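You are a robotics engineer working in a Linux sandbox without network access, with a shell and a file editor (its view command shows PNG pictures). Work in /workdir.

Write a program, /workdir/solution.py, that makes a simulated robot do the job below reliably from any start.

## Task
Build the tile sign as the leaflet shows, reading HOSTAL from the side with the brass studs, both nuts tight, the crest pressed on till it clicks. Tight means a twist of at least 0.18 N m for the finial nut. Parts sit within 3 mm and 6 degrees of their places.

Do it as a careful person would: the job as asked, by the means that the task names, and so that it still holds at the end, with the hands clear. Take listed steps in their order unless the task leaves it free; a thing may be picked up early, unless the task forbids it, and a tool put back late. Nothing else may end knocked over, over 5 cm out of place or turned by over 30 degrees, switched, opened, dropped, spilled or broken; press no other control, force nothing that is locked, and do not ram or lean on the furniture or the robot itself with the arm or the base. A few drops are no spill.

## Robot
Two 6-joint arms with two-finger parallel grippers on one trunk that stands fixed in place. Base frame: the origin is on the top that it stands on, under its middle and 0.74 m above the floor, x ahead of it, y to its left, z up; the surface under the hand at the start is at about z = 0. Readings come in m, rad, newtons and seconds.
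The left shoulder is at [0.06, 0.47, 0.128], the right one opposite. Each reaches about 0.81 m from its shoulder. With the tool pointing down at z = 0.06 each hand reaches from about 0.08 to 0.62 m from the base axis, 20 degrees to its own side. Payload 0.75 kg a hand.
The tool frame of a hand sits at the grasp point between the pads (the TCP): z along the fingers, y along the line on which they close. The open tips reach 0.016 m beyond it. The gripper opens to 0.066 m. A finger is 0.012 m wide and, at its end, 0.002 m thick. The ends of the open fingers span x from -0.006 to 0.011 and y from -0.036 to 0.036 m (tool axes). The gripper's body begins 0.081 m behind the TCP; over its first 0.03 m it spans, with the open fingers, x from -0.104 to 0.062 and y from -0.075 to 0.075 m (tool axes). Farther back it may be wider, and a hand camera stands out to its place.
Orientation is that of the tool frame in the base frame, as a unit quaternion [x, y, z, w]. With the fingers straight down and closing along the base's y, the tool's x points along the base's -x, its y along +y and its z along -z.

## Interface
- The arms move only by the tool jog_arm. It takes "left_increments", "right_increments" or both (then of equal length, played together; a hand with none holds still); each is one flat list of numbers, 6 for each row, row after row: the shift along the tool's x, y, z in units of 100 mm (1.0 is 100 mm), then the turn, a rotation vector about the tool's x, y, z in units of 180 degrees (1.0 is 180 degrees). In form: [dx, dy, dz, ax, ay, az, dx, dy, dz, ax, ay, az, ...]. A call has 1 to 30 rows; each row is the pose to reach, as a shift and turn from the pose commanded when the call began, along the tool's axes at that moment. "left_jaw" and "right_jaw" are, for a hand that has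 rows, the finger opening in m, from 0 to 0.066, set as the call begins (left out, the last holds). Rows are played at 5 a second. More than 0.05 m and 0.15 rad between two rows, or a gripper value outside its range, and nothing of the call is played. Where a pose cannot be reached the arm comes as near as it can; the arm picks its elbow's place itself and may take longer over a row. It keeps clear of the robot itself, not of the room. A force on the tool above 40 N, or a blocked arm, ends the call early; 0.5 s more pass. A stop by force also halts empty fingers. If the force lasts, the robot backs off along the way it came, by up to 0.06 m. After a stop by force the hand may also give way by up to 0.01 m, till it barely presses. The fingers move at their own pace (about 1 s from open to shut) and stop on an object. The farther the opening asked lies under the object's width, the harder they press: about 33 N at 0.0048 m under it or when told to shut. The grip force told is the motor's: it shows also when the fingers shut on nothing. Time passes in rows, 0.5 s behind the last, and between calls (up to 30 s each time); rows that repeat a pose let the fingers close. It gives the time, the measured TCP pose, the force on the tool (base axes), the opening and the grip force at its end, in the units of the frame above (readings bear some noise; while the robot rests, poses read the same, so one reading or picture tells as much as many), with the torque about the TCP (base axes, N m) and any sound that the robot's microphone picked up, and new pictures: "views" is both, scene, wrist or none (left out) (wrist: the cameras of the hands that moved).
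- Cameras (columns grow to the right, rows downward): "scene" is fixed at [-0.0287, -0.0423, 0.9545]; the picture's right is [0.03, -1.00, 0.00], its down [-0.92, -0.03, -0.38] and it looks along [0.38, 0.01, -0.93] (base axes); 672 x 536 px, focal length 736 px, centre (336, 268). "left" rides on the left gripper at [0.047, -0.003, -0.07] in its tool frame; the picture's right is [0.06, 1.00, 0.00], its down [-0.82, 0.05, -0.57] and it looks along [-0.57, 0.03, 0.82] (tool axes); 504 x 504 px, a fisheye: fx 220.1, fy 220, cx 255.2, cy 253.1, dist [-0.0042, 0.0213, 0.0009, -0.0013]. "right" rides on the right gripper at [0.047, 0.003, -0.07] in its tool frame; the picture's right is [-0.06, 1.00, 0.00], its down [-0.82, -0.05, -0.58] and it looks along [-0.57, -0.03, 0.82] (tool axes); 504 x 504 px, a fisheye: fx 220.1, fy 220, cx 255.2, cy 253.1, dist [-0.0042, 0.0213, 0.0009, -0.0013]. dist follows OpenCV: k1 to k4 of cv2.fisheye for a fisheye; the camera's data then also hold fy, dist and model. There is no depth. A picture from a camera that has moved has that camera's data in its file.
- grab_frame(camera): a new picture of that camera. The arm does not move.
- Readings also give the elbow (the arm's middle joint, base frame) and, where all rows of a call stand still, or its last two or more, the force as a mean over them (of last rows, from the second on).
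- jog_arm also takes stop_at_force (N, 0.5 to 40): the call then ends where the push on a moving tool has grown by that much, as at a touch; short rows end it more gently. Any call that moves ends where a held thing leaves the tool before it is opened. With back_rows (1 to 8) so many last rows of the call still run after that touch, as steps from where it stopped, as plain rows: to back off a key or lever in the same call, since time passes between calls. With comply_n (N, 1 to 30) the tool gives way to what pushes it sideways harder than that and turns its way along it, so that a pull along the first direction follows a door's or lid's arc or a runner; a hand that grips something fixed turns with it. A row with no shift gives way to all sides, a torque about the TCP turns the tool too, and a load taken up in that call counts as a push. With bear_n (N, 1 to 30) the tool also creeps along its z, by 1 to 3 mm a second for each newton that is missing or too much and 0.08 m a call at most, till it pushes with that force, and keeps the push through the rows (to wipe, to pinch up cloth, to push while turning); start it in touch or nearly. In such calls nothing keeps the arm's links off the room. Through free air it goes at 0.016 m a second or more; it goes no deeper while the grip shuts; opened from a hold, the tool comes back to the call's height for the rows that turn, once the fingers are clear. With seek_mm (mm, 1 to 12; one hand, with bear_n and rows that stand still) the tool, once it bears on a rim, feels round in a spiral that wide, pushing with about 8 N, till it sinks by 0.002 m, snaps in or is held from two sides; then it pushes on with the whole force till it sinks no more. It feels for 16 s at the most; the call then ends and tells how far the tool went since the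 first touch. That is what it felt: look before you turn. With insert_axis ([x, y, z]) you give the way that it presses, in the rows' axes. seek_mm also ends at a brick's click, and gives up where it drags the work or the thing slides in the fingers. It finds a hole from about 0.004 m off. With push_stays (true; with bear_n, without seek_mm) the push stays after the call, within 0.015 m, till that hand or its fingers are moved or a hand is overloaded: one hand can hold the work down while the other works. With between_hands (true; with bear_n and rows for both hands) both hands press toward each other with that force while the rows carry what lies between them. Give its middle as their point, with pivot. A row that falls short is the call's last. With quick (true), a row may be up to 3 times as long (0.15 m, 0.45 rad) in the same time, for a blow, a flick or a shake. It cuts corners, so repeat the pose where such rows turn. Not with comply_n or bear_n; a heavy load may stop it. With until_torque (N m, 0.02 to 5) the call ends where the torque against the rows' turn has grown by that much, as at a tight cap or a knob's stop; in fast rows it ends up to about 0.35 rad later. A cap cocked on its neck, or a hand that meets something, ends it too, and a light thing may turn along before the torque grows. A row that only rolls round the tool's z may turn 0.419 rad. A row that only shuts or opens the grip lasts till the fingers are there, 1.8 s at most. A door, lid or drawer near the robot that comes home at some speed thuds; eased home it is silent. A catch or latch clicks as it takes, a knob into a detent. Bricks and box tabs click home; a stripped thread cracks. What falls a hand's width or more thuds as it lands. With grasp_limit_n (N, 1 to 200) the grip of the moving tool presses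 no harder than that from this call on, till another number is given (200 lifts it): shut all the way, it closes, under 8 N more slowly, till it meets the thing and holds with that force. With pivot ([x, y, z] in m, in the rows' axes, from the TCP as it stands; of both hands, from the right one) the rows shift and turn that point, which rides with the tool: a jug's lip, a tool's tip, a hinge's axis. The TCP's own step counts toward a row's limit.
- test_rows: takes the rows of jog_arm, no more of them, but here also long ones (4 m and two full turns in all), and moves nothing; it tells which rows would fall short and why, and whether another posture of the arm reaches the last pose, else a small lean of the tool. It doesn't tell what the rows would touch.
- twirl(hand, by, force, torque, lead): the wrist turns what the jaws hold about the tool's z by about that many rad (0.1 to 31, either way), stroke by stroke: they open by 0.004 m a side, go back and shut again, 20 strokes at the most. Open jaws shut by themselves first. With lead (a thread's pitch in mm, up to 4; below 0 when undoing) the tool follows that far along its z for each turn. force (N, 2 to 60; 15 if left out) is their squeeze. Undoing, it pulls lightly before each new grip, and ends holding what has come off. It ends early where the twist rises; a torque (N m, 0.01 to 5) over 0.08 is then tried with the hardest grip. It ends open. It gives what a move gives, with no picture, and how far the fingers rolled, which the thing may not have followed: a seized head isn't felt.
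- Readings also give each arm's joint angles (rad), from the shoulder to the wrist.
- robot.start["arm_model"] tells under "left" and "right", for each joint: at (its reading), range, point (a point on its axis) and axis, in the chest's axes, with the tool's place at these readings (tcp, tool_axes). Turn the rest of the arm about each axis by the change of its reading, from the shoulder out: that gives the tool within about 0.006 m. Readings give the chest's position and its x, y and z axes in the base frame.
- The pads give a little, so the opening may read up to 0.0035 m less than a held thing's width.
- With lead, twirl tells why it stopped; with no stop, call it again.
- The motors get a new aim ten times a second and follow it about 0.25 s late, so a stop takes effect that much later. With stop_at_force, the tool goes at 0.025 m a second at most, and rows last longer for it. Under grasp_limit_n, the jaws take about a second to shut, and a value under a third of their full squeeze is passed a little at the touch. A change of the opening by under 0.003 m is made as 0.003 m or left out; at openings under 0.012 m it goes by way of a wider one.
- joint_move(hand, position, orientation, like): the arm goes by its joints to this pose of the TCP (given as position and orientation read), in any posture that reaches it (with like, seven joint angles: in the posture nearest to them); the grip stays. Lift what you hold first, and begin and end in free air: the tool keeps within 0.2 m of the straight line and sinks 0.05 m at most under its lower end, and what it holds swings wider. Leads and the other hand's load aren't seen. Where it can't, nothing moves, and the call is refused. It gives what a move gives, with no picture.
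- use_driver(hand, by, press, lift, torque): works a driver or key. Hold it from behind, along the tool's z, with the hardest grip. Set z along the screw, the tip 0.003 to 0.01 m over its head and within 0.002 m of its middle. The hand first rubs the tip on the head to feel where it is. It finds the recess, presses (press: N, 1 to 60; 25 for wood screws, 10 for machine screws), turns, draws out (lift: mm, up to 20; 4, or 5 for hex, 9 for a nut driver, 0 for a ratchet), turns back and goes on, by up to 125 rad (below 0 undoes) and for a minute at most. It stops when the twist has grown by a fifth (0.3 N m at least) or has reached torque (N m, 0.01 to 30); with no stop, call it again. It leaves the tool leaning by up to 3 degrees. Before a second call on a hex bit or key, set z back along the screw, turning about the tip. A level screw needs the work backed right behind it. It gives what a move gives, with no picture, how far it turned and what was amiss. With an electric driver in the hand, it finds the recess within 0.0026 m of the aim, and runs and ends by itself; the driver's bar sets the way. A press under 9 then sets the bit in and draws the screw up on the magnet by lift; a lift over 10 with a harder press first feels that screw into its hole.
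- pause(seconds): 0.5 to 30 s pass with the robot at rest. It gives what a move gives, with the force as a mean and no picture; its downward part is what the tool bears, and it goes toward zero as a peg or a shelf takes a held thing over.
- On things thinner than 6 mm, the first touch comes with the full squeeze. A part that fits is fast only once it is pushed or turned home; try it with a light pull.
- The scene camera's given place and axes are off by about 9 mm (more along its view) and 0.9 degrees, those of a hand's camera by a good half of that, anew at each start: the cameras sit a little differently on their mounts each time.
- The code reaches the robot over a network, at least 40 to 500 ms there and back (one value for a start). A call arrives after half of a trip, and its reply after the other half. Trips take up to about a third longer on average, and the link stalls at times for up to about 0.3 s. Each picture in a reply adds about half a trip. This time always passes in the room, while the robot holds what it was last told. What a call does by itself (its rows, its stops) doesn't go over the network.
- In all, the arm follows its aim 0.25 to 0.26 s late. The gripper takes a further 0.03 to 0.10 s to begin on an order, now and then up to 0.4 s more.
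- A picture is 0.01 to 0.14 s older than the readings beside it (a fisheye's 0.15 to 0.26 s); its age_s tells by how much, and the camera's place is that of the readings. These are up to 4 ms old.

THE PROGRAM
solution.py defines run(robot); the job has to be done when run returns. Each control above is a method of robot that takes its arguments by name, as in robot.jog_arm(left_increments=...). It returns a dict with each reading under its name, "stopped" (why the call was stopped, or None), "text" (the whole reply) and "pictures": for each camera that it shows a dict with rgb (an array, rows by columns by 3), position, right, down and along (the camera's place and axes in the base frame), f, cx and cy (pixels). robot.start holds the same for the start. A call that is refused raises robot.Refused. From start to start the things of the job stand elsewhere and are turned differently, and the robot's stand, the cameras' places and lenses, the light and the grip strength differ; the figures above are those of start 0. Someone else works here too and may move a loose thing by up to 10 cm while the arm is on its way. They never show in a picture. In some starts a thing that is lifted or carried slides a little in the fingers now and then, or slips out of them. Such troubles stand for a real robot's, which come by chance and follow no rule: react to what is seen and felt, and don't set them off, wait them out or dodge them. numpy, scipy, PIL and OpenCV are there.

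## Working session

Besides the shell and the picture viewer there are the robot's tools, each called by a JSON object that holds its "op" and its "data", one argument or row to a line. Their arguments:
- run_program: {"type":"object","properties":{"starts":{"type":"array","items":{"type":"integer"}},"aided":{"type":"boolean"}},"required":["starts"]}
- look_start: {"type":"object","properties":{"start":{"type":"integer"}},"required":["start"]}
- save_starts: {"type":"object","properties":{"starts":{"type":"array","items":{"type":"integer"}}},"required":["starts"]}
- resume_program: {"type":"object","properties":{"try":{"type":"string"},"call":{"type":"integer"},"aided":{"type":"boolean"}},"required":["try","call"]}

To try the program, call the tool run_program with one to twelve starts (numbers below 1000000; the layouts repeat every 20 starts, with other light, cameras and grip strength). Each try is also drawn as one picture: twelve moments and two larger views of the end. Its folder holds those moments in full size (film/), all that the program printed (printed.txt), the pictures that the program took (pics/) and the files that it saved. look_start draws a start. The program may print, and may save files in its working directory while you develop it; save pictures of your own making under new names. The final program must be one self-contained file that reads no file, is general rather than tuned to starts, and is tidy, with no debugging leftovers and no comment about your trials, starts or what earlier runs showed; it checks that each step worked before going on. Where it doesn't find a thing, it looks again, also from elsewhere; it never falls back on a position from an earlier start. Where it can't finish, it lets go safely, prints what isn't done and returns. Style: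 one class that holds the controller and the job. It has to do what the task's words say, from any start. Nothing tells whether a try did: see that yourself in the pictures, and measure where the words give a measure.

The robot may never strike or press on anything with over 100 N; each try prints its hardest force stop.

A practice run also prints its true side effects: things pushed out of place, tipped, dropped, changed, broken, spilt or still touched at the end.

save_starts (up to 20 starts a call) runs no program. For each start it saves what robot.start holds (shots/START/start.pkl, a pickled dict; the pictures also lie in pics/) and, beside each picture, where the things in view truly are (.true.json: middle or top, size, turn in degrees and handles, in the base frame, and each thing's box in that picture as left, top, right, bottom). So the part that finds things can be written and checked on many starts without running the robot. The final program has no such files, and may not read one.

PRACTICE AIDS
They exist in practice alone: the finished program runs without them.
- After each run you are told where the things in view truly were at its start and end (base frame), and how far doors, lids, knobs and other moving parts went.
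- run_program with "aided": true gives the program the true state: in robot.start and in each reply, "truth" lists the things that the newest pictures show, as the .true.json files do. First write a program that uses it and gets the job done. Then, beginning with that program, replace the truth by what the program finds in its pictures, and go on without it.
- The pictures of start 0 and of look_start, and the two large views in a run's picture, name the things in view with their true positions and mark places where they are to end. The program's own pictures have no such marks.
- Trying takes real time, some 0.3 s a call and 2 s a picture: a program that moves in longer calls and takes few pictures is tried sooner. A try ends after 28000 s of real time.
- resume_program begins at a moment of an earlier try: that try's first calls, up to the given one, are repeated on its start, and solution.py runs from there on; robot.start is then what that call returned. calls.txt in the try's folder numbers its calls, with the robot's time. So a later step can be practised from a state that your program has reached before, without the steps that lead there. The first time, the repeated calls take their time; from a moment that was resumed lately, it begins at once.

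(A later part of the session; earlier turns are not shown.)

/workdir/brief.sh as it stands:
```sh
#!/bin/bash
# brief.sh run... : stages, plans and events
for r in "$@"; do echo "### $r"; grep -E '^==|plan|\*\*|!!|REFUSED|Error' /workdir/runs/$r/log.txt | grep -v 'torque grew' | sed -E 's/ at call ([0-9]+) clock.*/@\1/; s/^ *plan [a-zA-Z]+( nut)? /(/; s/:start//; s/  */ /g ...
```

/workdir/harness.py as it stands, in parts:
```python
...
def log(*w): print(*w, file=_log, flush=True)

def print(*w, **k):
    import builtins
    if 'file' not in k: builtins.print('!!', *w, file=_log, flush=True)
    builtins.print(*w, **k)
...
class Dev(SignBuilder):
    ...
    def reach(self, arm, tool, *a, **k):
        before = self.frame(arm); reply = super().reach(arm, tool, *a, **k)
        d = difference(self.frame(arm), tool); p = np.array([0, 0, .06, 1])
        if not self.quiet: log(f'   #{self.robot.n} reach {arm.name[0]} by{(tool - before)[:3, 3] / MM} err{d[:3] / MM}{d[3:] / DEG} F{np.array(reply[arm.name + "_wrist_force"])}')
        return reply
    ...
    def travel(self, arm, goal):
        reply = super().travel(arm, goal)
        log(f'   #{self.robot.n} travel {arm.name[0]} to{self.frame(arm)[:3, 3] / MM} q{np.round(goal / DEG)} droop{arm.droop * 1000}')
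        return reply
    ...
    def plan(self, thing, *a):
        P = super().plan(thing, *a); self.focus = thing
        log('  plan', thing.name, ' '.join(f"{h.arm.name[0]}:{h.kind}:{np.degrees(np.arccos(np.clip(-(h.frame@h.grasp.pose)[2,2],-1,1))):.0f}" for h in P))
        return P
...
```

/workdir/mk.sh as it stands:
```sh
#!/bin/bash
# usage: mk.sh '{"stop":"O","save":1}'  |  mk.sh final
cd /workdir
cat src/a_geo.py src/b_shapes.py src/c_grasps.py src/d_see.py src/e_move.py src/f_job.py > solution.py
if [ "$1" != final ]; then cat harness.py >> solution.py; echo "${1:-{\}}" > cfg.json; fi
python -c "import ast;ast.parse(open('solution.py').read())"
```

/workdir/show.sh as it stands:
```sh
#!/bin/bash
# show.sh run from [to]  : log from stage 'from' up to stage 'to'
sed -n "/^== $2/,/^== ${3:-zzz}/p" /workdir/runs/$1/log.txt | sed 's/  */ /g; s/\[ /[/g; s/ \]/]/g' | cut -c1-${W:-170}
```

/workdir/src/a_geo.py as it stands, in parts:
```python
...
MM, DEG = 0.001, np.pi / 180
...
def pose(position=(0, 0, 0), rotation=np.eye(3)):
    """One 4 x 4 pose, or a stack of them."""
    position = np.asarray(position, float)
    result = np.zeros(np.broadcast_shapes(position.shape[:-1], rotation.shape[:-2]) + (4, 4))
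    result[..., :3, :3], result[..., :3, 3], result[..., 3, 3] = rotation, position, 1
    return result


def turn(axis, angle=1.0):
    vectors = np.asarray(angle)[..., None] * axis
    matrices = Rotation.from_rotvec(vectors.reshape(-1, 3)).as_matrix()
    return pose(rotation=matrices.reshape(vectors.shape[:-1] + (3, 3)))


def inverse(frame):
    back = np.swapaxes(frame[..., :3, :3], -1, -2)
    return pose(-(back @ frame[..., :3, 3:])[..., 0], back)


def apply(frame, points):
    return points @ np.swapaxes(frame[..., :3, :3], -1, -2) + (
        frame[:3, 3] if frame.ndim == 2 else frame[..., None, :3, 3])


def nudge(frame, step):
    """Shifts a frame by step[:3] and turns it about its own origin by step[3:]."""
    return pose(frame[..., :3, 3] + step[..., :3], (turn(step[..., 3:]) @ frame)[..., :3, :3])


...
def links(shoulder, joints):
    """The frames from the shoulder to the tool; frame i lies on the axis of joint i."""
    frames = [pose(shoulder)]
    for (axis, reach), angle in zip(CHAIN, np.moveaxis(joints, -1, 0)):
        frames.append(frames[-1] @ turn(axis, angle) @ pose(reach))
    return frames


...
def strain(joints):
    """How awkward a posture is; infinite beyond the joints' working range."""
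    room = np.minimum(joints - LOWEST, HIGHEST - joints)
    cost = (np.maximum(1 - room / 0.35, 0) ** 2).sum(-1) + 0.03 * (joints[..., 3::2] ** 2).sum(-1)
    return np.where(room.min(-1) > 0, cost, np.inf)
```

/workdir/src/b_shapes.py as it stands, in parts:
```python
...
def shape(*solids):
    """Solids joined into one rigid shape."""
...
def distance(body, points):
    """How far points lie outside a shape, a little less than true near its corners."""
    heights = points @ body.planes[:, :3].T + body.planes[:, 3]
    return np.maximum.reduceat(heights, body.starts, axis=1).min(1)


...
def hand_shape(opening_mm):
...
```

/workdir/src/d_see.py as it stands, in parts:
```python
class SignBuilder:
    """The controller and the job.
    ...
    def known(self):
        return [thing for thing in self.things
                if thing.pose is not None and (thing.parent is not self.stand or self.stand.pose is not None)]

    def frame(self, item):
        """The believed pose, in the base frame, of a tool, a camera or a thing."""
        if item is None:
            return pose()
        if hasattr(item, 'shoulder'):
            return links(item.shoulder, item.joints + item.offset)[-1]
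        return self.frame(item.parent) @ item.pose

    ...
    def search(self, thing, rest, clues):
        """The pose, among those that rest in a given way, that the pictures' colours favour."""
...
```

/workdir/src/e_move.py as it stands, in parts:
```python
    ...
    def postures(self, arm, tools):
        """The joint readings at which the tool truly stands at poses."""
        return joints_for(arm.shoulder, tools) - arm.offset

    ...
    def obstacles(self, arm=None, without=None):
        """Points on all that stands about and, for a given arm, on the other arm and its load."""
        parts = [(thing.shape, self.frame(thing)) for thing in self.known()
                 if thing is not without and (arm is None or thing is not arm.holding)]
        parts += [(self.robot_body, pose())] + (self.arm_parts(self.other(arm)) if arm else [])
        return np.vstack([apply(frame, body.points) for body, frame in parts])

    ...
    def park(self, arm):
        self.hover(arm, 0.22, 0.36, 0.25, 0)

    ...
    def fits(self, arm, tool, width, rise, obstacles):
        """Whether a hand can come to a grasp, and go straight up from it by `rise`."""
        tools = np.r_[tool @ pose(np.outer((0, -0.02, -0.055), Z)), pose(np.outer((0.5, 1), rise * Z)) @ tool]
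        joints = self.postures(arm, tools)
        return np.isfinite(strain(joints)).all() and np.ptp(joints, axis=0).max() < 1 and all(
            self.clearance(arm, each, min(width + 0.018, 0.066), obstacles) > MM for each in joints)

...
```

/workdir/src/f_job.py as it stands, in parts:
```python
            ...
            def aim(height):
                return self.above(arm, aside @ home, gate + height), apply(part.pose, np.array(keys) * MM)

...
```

View /workdir/v/a.jpg

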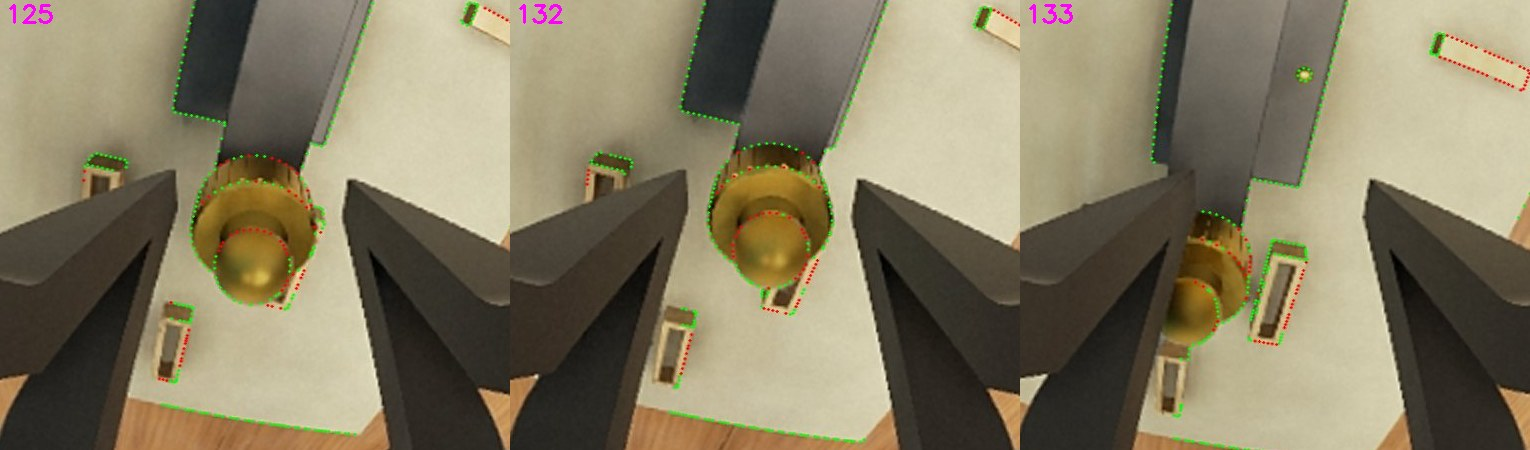

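```bash
cd /workdir; cat > off.py <<'E'
# offline access to a checkpoint: from off import *; b = load('025_start27/ck_first_nut.pkl')
import sys, os
src = ''.join(open(f'/workdir/src/{n}.py').read() for n in ('a_geo','b_shapes','c_grasps','d_see','e_move','f_job'))
exec(compile(src, 'solution', 'exec')); exec(open('/workdir/devlib.py').read())
def load(path):
    n, state = pickle.load(open('/workdir/runs/' + path, 'rb'))
    b = SignBuilder.__new__(SignBuilder); vars(b).update(state)
    fresh = SignBuilder(Record(start=state['start0'], Refused=None))
    for t, f in zip(b.things, fresh.things): t.grasps, t.shape, t.rests = f.grasps, f.shape, f.rests
    return b
def brief(P): return ' '.join(f"{h.arm.name[0]}:{h.kind}:{np.degrees(np.arccos(np.clip(-(h.frame@h.grasp.pose)[2,2],-1,1))):.0f}" for h in P)
E
cat > t23.py <<'E'
from off import *
b=load('025_start27/ck_first_nut.pkl')
for t in b.things: print(t.name, None if t.pose is None else b.frame(t)[:3,3], None if t.pose is None else b.frame(t)[2,:3])
for nut in b.nuts:
    print(nut.name,(b.frame(b.stand)@nut.homes[0])[:3,3])
    try: print(brief(b.plan(nut)))
    except RuntimeError as e: print(e)
    ob=b.obstacles(without=nut)
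    for arm in b.arms:
        for nm,F in (('start',b.frame(nut)),('goal',b.frame(b.stand)@nut.homes[0])):
            T=F@np.array([g.pose for g in nut.grasps]); ok=np.isfinite(strain(b.postures(arm,T)))
            print(arm.name,nm,ok.sum(),sum(b.fits(arm,t,0.026,0.04,ob) for t in T[ok]))
E
python t23.py
```

```text
board [ 0.362 -0.029 -0.001] [-0.004 -0.002  1.   ]
leaflet [ 0.642  0.011 -0.   ] [-0.035 -0.007  0.999]
stand [ 0.366 -0.031  0.013] [-0.005  0.001  1.   ]
bar [ 0.367 -0.032  0.103] [0.007 0.003 1.   ]
H [0.367 0.108 0.028] [0.008 0.    1.   ]
O [0.367 0.052 0.027] [ 0.003 -0.005  1.   ]
S [ 0.366 -0.002  0.028] [-0.006  0.003  1.   ]
T [ 0.366 -0.06   0.027] [-0.005  0.004  1.   ]
A [ 0.367 -0.115  0.027] [-0.005 -0.001  1.   ]
L [ 0.367 -0.171  0.027] [-0.006  0.013  1.   ]
crest [ 0.522 -0.281  0.019] [-0.981  0.037 -0.191]
first nut [0.481 0.06  0.011] [-0.002  0.007  1.   ]
second nut [0.228 0.243 0.012] [0.016 0.023 1.   ]
first nut [ 0.367 -0.209  0.11 ]
no chain of grasps takes the first nut to its place
left start 63 0
left goal 8 0
right start 18 0
right goal 97 74
second nut [0.366 0.145 0.111]
l:start:2 l:goal:0
left start 96 44
left goal 100 74
right start 5 0
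right goal 17 7
```

```bash
cd /workdir; cat > t24.py <<'E'
from off import *
b=load('025_start38/ck_A.pkl'); arm=b.arms[0]
q=np.array([-36,31,91,-97,101,-53])*DEG-arm.offset
F=links(arm.shoulder,q+arm.offset); print(F[-1], F[3][:3,3], F[2][:3,3])
for step in (0,0.5,1):
  T=pose(step*np.array([-11.6,-15.5,8.4])*MM)@F[-1]
  for t in b.known():
    P=apply(b.frame(t),t.shape.points); loc=apply(inverse(T),P); d=distance(hand_shape(26),loc)
    if d.min()<.03: print(step,t.name,d.min(),loc[d.argmin()]/MM)
E
python t24.py; python - <<'E'
import cv2,glob,numpy as np
fs=sorted(glob.glob('/workdir/runs/025_start38/film/*')); print(fs)
E
```

```text
[[ 0.053 -0.756 -0.652  0.302]
 [ 0.223  0.646 -0.73   0.054]
 [ 0.973 -0.107  0.203  0.236]
 [ 0.     0.     0.     1.   ]] [0.432 0.2   0.195] [0.226 0.349 0.354]
0 stand 0.006664907788354421 [-112.665    9.424  -97.202]
0 H 0.015622376448729658 [-119.379   -0.755  -82.378]
0 A 0.011059667166507067 [-117.06    17.762 -162.301]
0.5 stand -0.00016718204775956202 [-105.561    9.175  -98.167]
0.5 H 0.015434117540499767 [-121.434    0.312  -92.672]
0.5 A 0.01799032876976825 [-119.942   16.284 -169.99 ]
1 stand -0.004292534266980355 [-101.707   13.093 -105.292]
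1 H 0.01748934962016961 [-123.489    1.379 -102.967]
1 A 0.02828496866326438 [-121.998   17.351 -180.285]
['/workdir/runs/025_start38/film/00_0s.png', '/workdir/runs/025_start38/film/01_58s.png', '/workdir/runs/025_start38/film/02_105s.png', '/workdir/runs/025_start38/film/03_172s.png', '/workdir/runs/025_start38/film/04_269s.png', '/workdir/runs/025_start38/film/05_429s.png', '/workdir/runs/025_start38/film/06_594s.png', '/workdir/runs/025_start38/film/07_774s.png', '/workdir/runs/025_start38/film/08_957s.png', '/workdir/runs/025_start38/film/09_1182s.png', '/workdir/runs/025_start38/film/10_1455s.png', '/workdir/runs/025_start38/film/11_1758s.png']
```

```bash
cd /workdir; cp -r src src_v2; ./brief.sh 025_start24 025_start31 025_start35 | grep -E '###|!!' | cut -c1-330; W=150 ./show.sh 025_start35 'S ' 'T ' | grep -B7 '!!' | head -12;  W=150 ./show.sh 025_start31 'H ' 'O ' | grep -E -B3 '!!|find' | grep -v travel | head; W=150 ./show.sh 025_start24 'first nut' 'second' | grep -E -B1 '!!|find' | grep -v travel | cut -c1-110| head -40
```

```text
### 025_start24
== first nut@289 (l:22 l:air:60 r:air:84 r:board:0 l:board:0 l:goal:0 !! first nut: the first nut is not where it was seen (l:17 l:air:48 r:air:88 r:board:0 l:board:0 l:goal:0 !! first nut: the first nut is not where it was seen (l:19 l:air:78 r:air:50 r:board:30 l:board:0 l:goal:0 (l:20 l:air:60 r:air:75 r:board:0 l:board:0 l:g
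== crest@572 (r:37 r:goal:60 (r:37 r:goal:60  #607 ** jog_arm {'heard': 'snap'} !! The sign is built. !! calls 613 looks 160 real 711 
### 025_start31
== H@30 (l:75 l:air:42 r:air:54 r:goal:15 !! H: the H is not where it was seen (l:30 l:air:45 r:air:48 r:goal:60 (l:31 l:air:45 r:air:47 r:goal:60 (r:47 r:goal:60 
== crest@584 (r:8 r:board:8 r:board:37 r:goal:60 (r:8 r:board:8 r:board:37 r:goal:60 (r:36 r:goal:60 (r:36 r:goal:60  #638 ** jog_arm {'heard': 'snap'} !! The sign is built. !! calls 644 looks 168 real 724 
### 025_start35
== S@107 (r:14 r:goal:15 (r:15 r:goal:15 !! S: a pose is out of the right arm's reach (r:15 r:air:50 l:air:117 l:air:117 r:air:51 r:goal:15 (l:117 l:air:95 r:air:85 r:goal:30 (r:86 r:goal:30 
== crest@523 (r:22 r:goal:60 (r:23 r:goal:60  #592 ** jog_arm {'heard': 'snap'} !! The sign is built. !! calls 599 looks 158 real 674 
 #114 reach r by[-0.5 5.9 -18.6] err[-0.3 -0.1 0.2][-0.1 0.3 0.] F[0.6 -0.6 1.]
 #115 reach r by[0.3 1.6 -6.1] err[-0.3 0.1 -0.6][-0. -0.1 -0.] F[-0.5 -0.5 1.1]
 #116 jaws r 0.0 -> 7.0 31.9N
 #117 reach r by[0. 0. 40.] err[-1.6 1. 0.6][0.2 0.1 0.5] F[-0.4 0.4 -2.8]
 plan S r:start:15 r:goal:15
 #118 travel r to[375.2 23.6 184.2] q[56. 46. 27. 5. 94. -32.] droop[4.1 15.7 29.6 0.8 -8.6 1.3]
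 #119 look39 r stand:84/171 S:97/58 S@[-4.8 28.6 105.3][1.3 0.6 -0.1]
!! S: a pose is out of the right arm's reach
 #34 look15 l stand:91/77 H:58/66 O:6/16 A:49/39 first:59/91
 #35 reach l by[-0.9 -27.6 -3.9] err[1.7 0.6 1.2][-0.4 -0.1 0.3] F[0.9 1.1 1.1]
 #36 look16 l stand:93/58 bar:38/24 H:32/69 A:55/56 first:39/92
!! H: the H is not where it was seen
--
 #63 look26 r stand:96/538
 find H [0.4 0.3 0.] [-0. 0. 1.] 293 311 0.45
 #294 look86 l first:28/57
!! first nut: the first nut is not where it was seen
--
 find first nut [0.4 0.3 0.] [0.1 0. 1.] 85 181 0.67
 find first nut [0.4 0.3 0.] [-0.1 0. 1.] 100 200 0.56
 find first nut [0.4 0.3 0.] [-0.9 0.1 -0.5] 131 159 0.63
 find first nut [0.4 0.3 0.] [-0.9 -0. -0.5] 134 152 0.64
 find first nut [0.4 0.3 0.] [-0.7 0. -0.7] 64 150 0.12
 find first nut [0.4 0.3 0.] [-0.9 0. -0.5] 72 170 0.44
 find first nut [0.4 0.3 0.] [-0.9 -0. -0.4] 76 188 0.45
 find first nut [0.4 0.3 0.] [-0.9 0.1 -0.3] 63 168 0.53
 find first nut [0.4 0.3 0.] [-0.9 0. -0.5] 79 160 0.53
 find first nut [0.4 0.3 0.] [-0.7 0.1 -0.7] 89 121 0.66
--
 #326 look98 l first:13/55
!! first nut: the first nut is not where it was seen
--
 find first nut [0.4 0.3 0.] [0.1 0. 1.] 88 202 0.61
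 find first nut [0.4 0.3 0.] [0.1 -0.1 1.] 90 180 0.61
 find first nut [0.4 0.3 0.] [-0.9 0. -0.4] 125 156 0.61
 find first nut [0.4 0.3 0.] [-0.9 -0. -0.4] 120 157 0.61
 find first nut [0.4 0.3 0.] [-0.9 0. -0.5] 54 169 0.23
 find first nut [0.4 0.3 0.] [-0.9 -0. -0.4] 85 187 0.45
 find first nut [0.4 0.3 0.] [-0.9 -0.1 -0.4] 72 190 0.44
 find first nut [0.4 0.3 0.] [-0.9 0. -0.3] 72 169 0.54
 find first nut [0.4 0.3 0.] [-0.9 -0. -0.4] 66 173 0.54
 find first nut [0.4 0.3 0.] [-0.8 0. -0.6] 84 135 0.56
```

```bash
cd /workdir; python - <<'E'
import cv2,numpy as np
L=[('025_start24',86),('025_start24',98),('025_start31',16),('025_start27',57)]
import re
print([l[:120] for l in open('runs/025_start27/log.txt') if re.search(r'look.* (A|L):[0-3]?\d/',l)][:8])
ims=[cv2.imread(f'runs/{r}/looks/{n:03d}.jpg')[200:700,300:720] for r,n in L[:3]]
cv2.imwrite('v/a.jpg',np.hstack(ims),[1,90])
E
```

```text
['   #77 look28 r stand:87/179 H:45/20 O:69/90 A:39/23 L:42/120\n', '   #79 look29 r stand:86/166 H:38/16 O:72/94 A:22/23 L:46/115\n', '   #115 look38 r stand:88/241 S:62/94 A:33/18\n', '   #129 look41 l stand:67/517 S:80/89 L:36/45 S@[-1.5 26.9 79.9][-0.2  0.2 -0.1]\n', '   #146 look46 l stand:82/193 T:79/87 L:14/22\n', '   #148 look47 l stand:83/183 T:69/97 L:10/21\n', '   #180 look55 l stand:82/210 A:19/69 crest:53/30 secon:36/22\n', '   #192 look58 l stand:88/275 L:0/18\n']
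```

View /workdir/v/a.jpg

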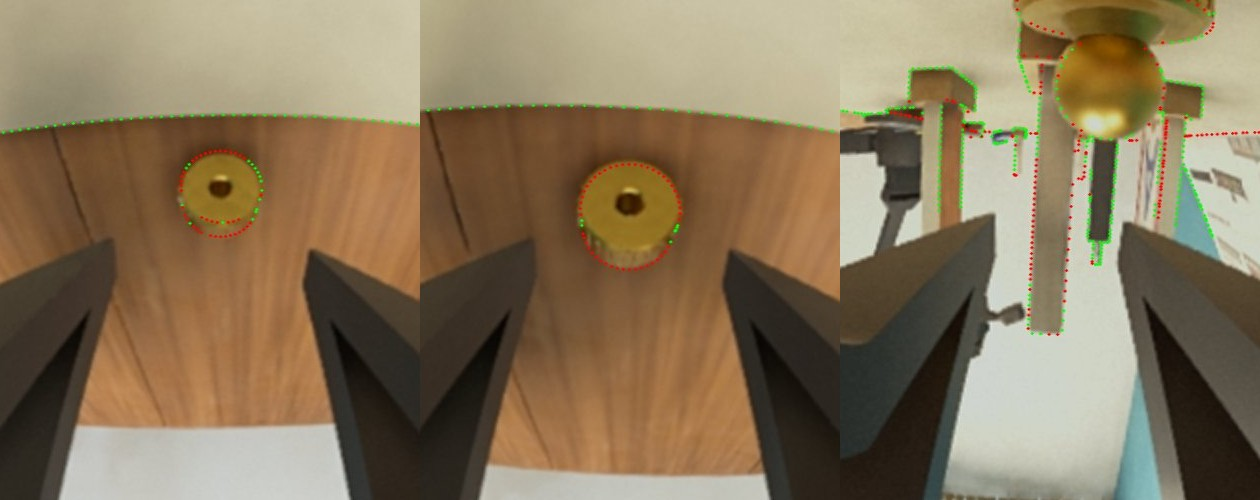

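```bash
cd /workdir; cat > p_fric.py <<'E'
data=[]; rng=np.random.default_rng(1); b.quiet=True
for arm in b.arms[::-1]:
    for tool in (pose((0.36,-arm.side*0.03,0.16))@turn(Y,np.pi), pose((0.36,arm.side*0.15,0.16))@turn(Y,np.pi)):
        b.travel(arm,b.postures(arm,tool))
        for k in range(30):
            before=arm.joints.copy(); h0=arm.heading.copy(); a0=arm.aim.copy()
            T=nudge(tool,rng.normal(size=6)*np.array([1.5e-3,1.5e-3,4e-3,.003,.003,.005]))
            b.reach(arm,T,0.003)
            data.append((arm.name,k,before,a0,h0,b.postures(arm,T),arm.aim.copy(),arm.joints.copy(),arm.heading.copy()))
    b.park(arm)
pickle.dump(data,open('fric.pkl','wb'))
E
./mk.sh '{"resume":"025_start27/ck_H.pkl","probe":"p_fric.py"}'; grep '^== H' runs/025_start27/log.txt; python - <<'E'
import pickle
s=pickle.load(open('/workdir/shots/0/start.pkl','rb')); print(s['arm_model']['left']['range'])
E
```

```text
== H at call 30 clock 50.5 real 58
[[-3.05433, 3.05433], [-1.81514, 1.22173], [0.0, 0.0], [0.03491, 3.10669], [-3.05433, 3.05433], [-1.8326, 2.19911], [-3.05433, 3.05433]]
```

{"op": "resume_program", "data": {
  "try": "025_start27",
  "call": 30
}}

```text
start 27: the program ran to its end; ended at 56 s after 1 calls; force stops 0; side effects: none; picture: runs/026_start27/film.png
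truly, at the start (base frame, m): sign stand middle [0.363, -0.035, 0.067], turned -91.0 degrees; blue letter tile middle [0.367, 0.305, 0.05], turned -91.0 degrees; yellow letter tile middle [0.41, -0.291, 0.05], turned -91.0 degrees; green letter tile middle [0.359, -0.375, 0.05], turned -91.0 degrees; orange letter tile middle [0.316, 0.22, 0.05], turned -91.0 degrees; red letter tile middle [0.416, 0.219, 0.05], turned -91.0 degrees; purple letter tile middle [0.31, -0.29, 0.05], turned -91.0 degrees; top bar middle [0.253, -0.034, 0.032], turned -91.0 degrees; finial nut middle [0.227, 0.237, 0.027], turned -49.0 degrees; finial nut middle [0.478, 0.052, 0.027], turned 67.0 degrees; flower crest middle [0.507, -0.29, 0.021], turned 101.0 degrees; beige work board middle [0.358, -0.035, 0.013], turned -91.0 degrees; tile sign leaflet middle [0.64, 0.0, 0.133], turned -90.0 degrees
truly, at the end (base frame, m): sign stand middle [0.363, -0.035, 0.067], turned -91.0 degrees; blue letter tile middle [0.367, 0.305, 0.05], turned -91.0 degrees; yellow letter tile middle [0.41, -0.291, 0.05], turned -91.0 degrees; green letter tile middle [0.359, -0.375, 0.05], turned -91.0 degrees; orange letter tile middle [0.316, 0.22, 0.05], turned -91.0 degrees; red letter tile middle [0.416, 0.219, 0.05], turned -91.0 degrees; purple letter tile middle [0.31, -0.29, 0.05], turned -91.0 degrees; top bar middle [0.253, -0.034, 0.032], turned -91.0 degrees; finial nut middle [0.227, 0.237, 0.027], turned -49.0 degrees; finial nut middle [0.478, 0.052, 0.027], turned 67.0 degrees; flower crest middle [0.507, -0.29, 0.021], turned 101.0 degrees; beige work board middle [0.358, -0.035, 0.013], turned -91.0 degrees; tile sign leaflet middle [0.64, 0.0, 0.133], turned -90.0 degrees
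= self.frame(arm); reply = super().reach(arm, tool, *a, **k)
                                      ~~~~~~~~~~~~~^^^^^^^^^^^^^^^^^^^^
  File "solution.py", line 1014, in reach
    raise RuntimeError(f'a pose is out of the {arm.name} arm\'s reach')
RuntimeError: a pose is out of the right arm's reach

calls 31 looks 14 real 2
```

```bash
cd /workdir; sed -i 's/pose((0.36,-arm.side\*0.03,0.16))/pose((0.36,arm.side*0.02,0.15))/' p_fric.py
```

```text
(no output)
```

{"op": "resume_program", "data": {
  "try": "025_start27",
  "call": 30
}}

```text
start 27: the program ran to its end; ended at 395 s after 126 calls; force stops 0; side effects: none; picture: runs/027_start27/film.png
truly, at the start (base frame, m): sign stand middle [0.363, -0.035, 0.067], turned -91.0 degrees; blue letter tile middle [0.367, 0.305, 0.05], turned -91.0 degrees; yellow letter tile middle [0.41, -0.291, 0.05], turned -91.0 degrees; green letter tile middle [0.359, -0.375, 0.05], turned -91.0 degrees; orange letter tile middle [0.316, 0.22, 0.05], turned -91.0 degrees; red letter tile middle [0.416, 0.219, 0.05], turned -91.0 degrees; purple letter tile middle [0.31, -0.29, 0.05], turned -91.0 degrees; top bar middle [0.253, -0.034, 0.032], turned -91.0 degrees; finial nut middle [0.227, 0.237, 0.027], turned -49.0 degrees; finial nut middle [0.478, 0.052, 0.027], turned 67.0 degrees; flower crest middle [0.507, -0.29, 0.021], turned 101.0 degrees; beige work board middle [0.358, -0.035, 0.013], turned -91.0 degrees; tile sign leaflet middle [0.64, 0.0, 0.133], turned -90.0 degrees
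truly, at the end (base frame, m): sign stand middle [0.363, -0.035, 0.067], turned -91.0 degrees; blue letter tile middle [0.367, 0.305, 0.05], turned -91.0 degrees; yellow letter tile middle [0.41, -0.291, 0.05], turned -91.0 degrees; green letter tile middle [0.359, -0.375, 0.05], turned -91.0 degrees; orange letter tile middle [0.316, 0.22, 0.05], turned -91.0 degrees; red letter tile middle [0.416, 0.219, 0.05], turned -91.0 degrees; purple letter tile middle [0.31, -0.29, 0.05], turned -91.0 degrees; top bar middle [0.253, -0.034, 0.032], turned -91.0 degrees; finial nut middle [0.227, 0.237, 0.027], turned -49.0 degrees; finial nut middle [0.478, 0.052, 0.027], turned 67.0 degrees; flower crest middle [0.507, -0.29, 0.021], turned 101.0 degrees; beige work board middle [0.358, -0.035, 0.013], turned -91.0 degrees
calls 156 looks 14 real 96
```

```bash
cd /workdir; cat > t25.py <<'E'
import pickle,numpy as np,cv2
np.set_printoptions(suppress=True,precision=1,linewidth=170)
D=pickle.load(open('runs/027_start27/fric.pkl','rb'))
img=np.full((4*190,6*250,3),255,np.uint8)
for g in range(4):
    d=D[g*30:(g+1)*30]; before,a0,h0,goal,aim,q,h=[np.array([r[i] for r in d]) for i in range(2,9)]
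    lag=(q-aim)*1e3; mv=(q-before)*1e3; da=(aim-a0)*1e3
    F=[(np.median(lag[mv[:,j]<-.7,j])-np.median(lag[mv[:,j]>.7,j]))/2 for j in range(6)]
    print(d[0][0],'q',q[0]/np.pi*180,'friction',np.array(F),'err rms',np.sqrt(np.mean((q-goal)**2,0))*1e3)
    for j in range(6):
        ox,oy=j*250+125,g*190+95; cv2.line(img,(ox-120,oy),(ox+120,oy),(200,200,200)); cv2.line(img,(ox,oy-90),(ox,oy+90),(200,200,200))
        for k in range(30): cv2.circle(img,(int(ox+np.clip(mv[k,j]*4,-120,120)),int(oy-np.clip((lag[k,j]-lag[:,j].mean())*5,-90,90))),3,(0,0,255) if h[k,j]!=h0[k,j] else (255,0,0),-1)
cv2.imwrite('v/a.jpg',img)
E
python t25.py
```

```text
right q [ 55.8  42.8  39.   -2.2 101.5  57.1] friction [ 4.  12.6  5.1  1.4  1.2  4.1] err rms [ 2.5  6.1 10.9  4.1  8.2  3.5]
right q [46.3 16.3 82.4 -1.8 84.1 48.2] friction [ 3.9 11.1  7.1  1.1  0.9  4. ] err rms [2.4 2.2 4.6 3.7 5.8 4.2]
left q [-55.7  40.4  43.8  -3.4  94.2 -55.9] friction [ 5.5 11.   1.5  1.3  0.2  5.6] err rms [ 1.6  5.7 11.9  2.9  9.5  3.4]
left q [-46.3  15.9  82.   -3.9  80.9 -46.2] friction [ 5.7 10.7  7.1  1.2  0.5  4.8] err rms [2.5 3.3 5.5 3.  5.4 4.9]
```

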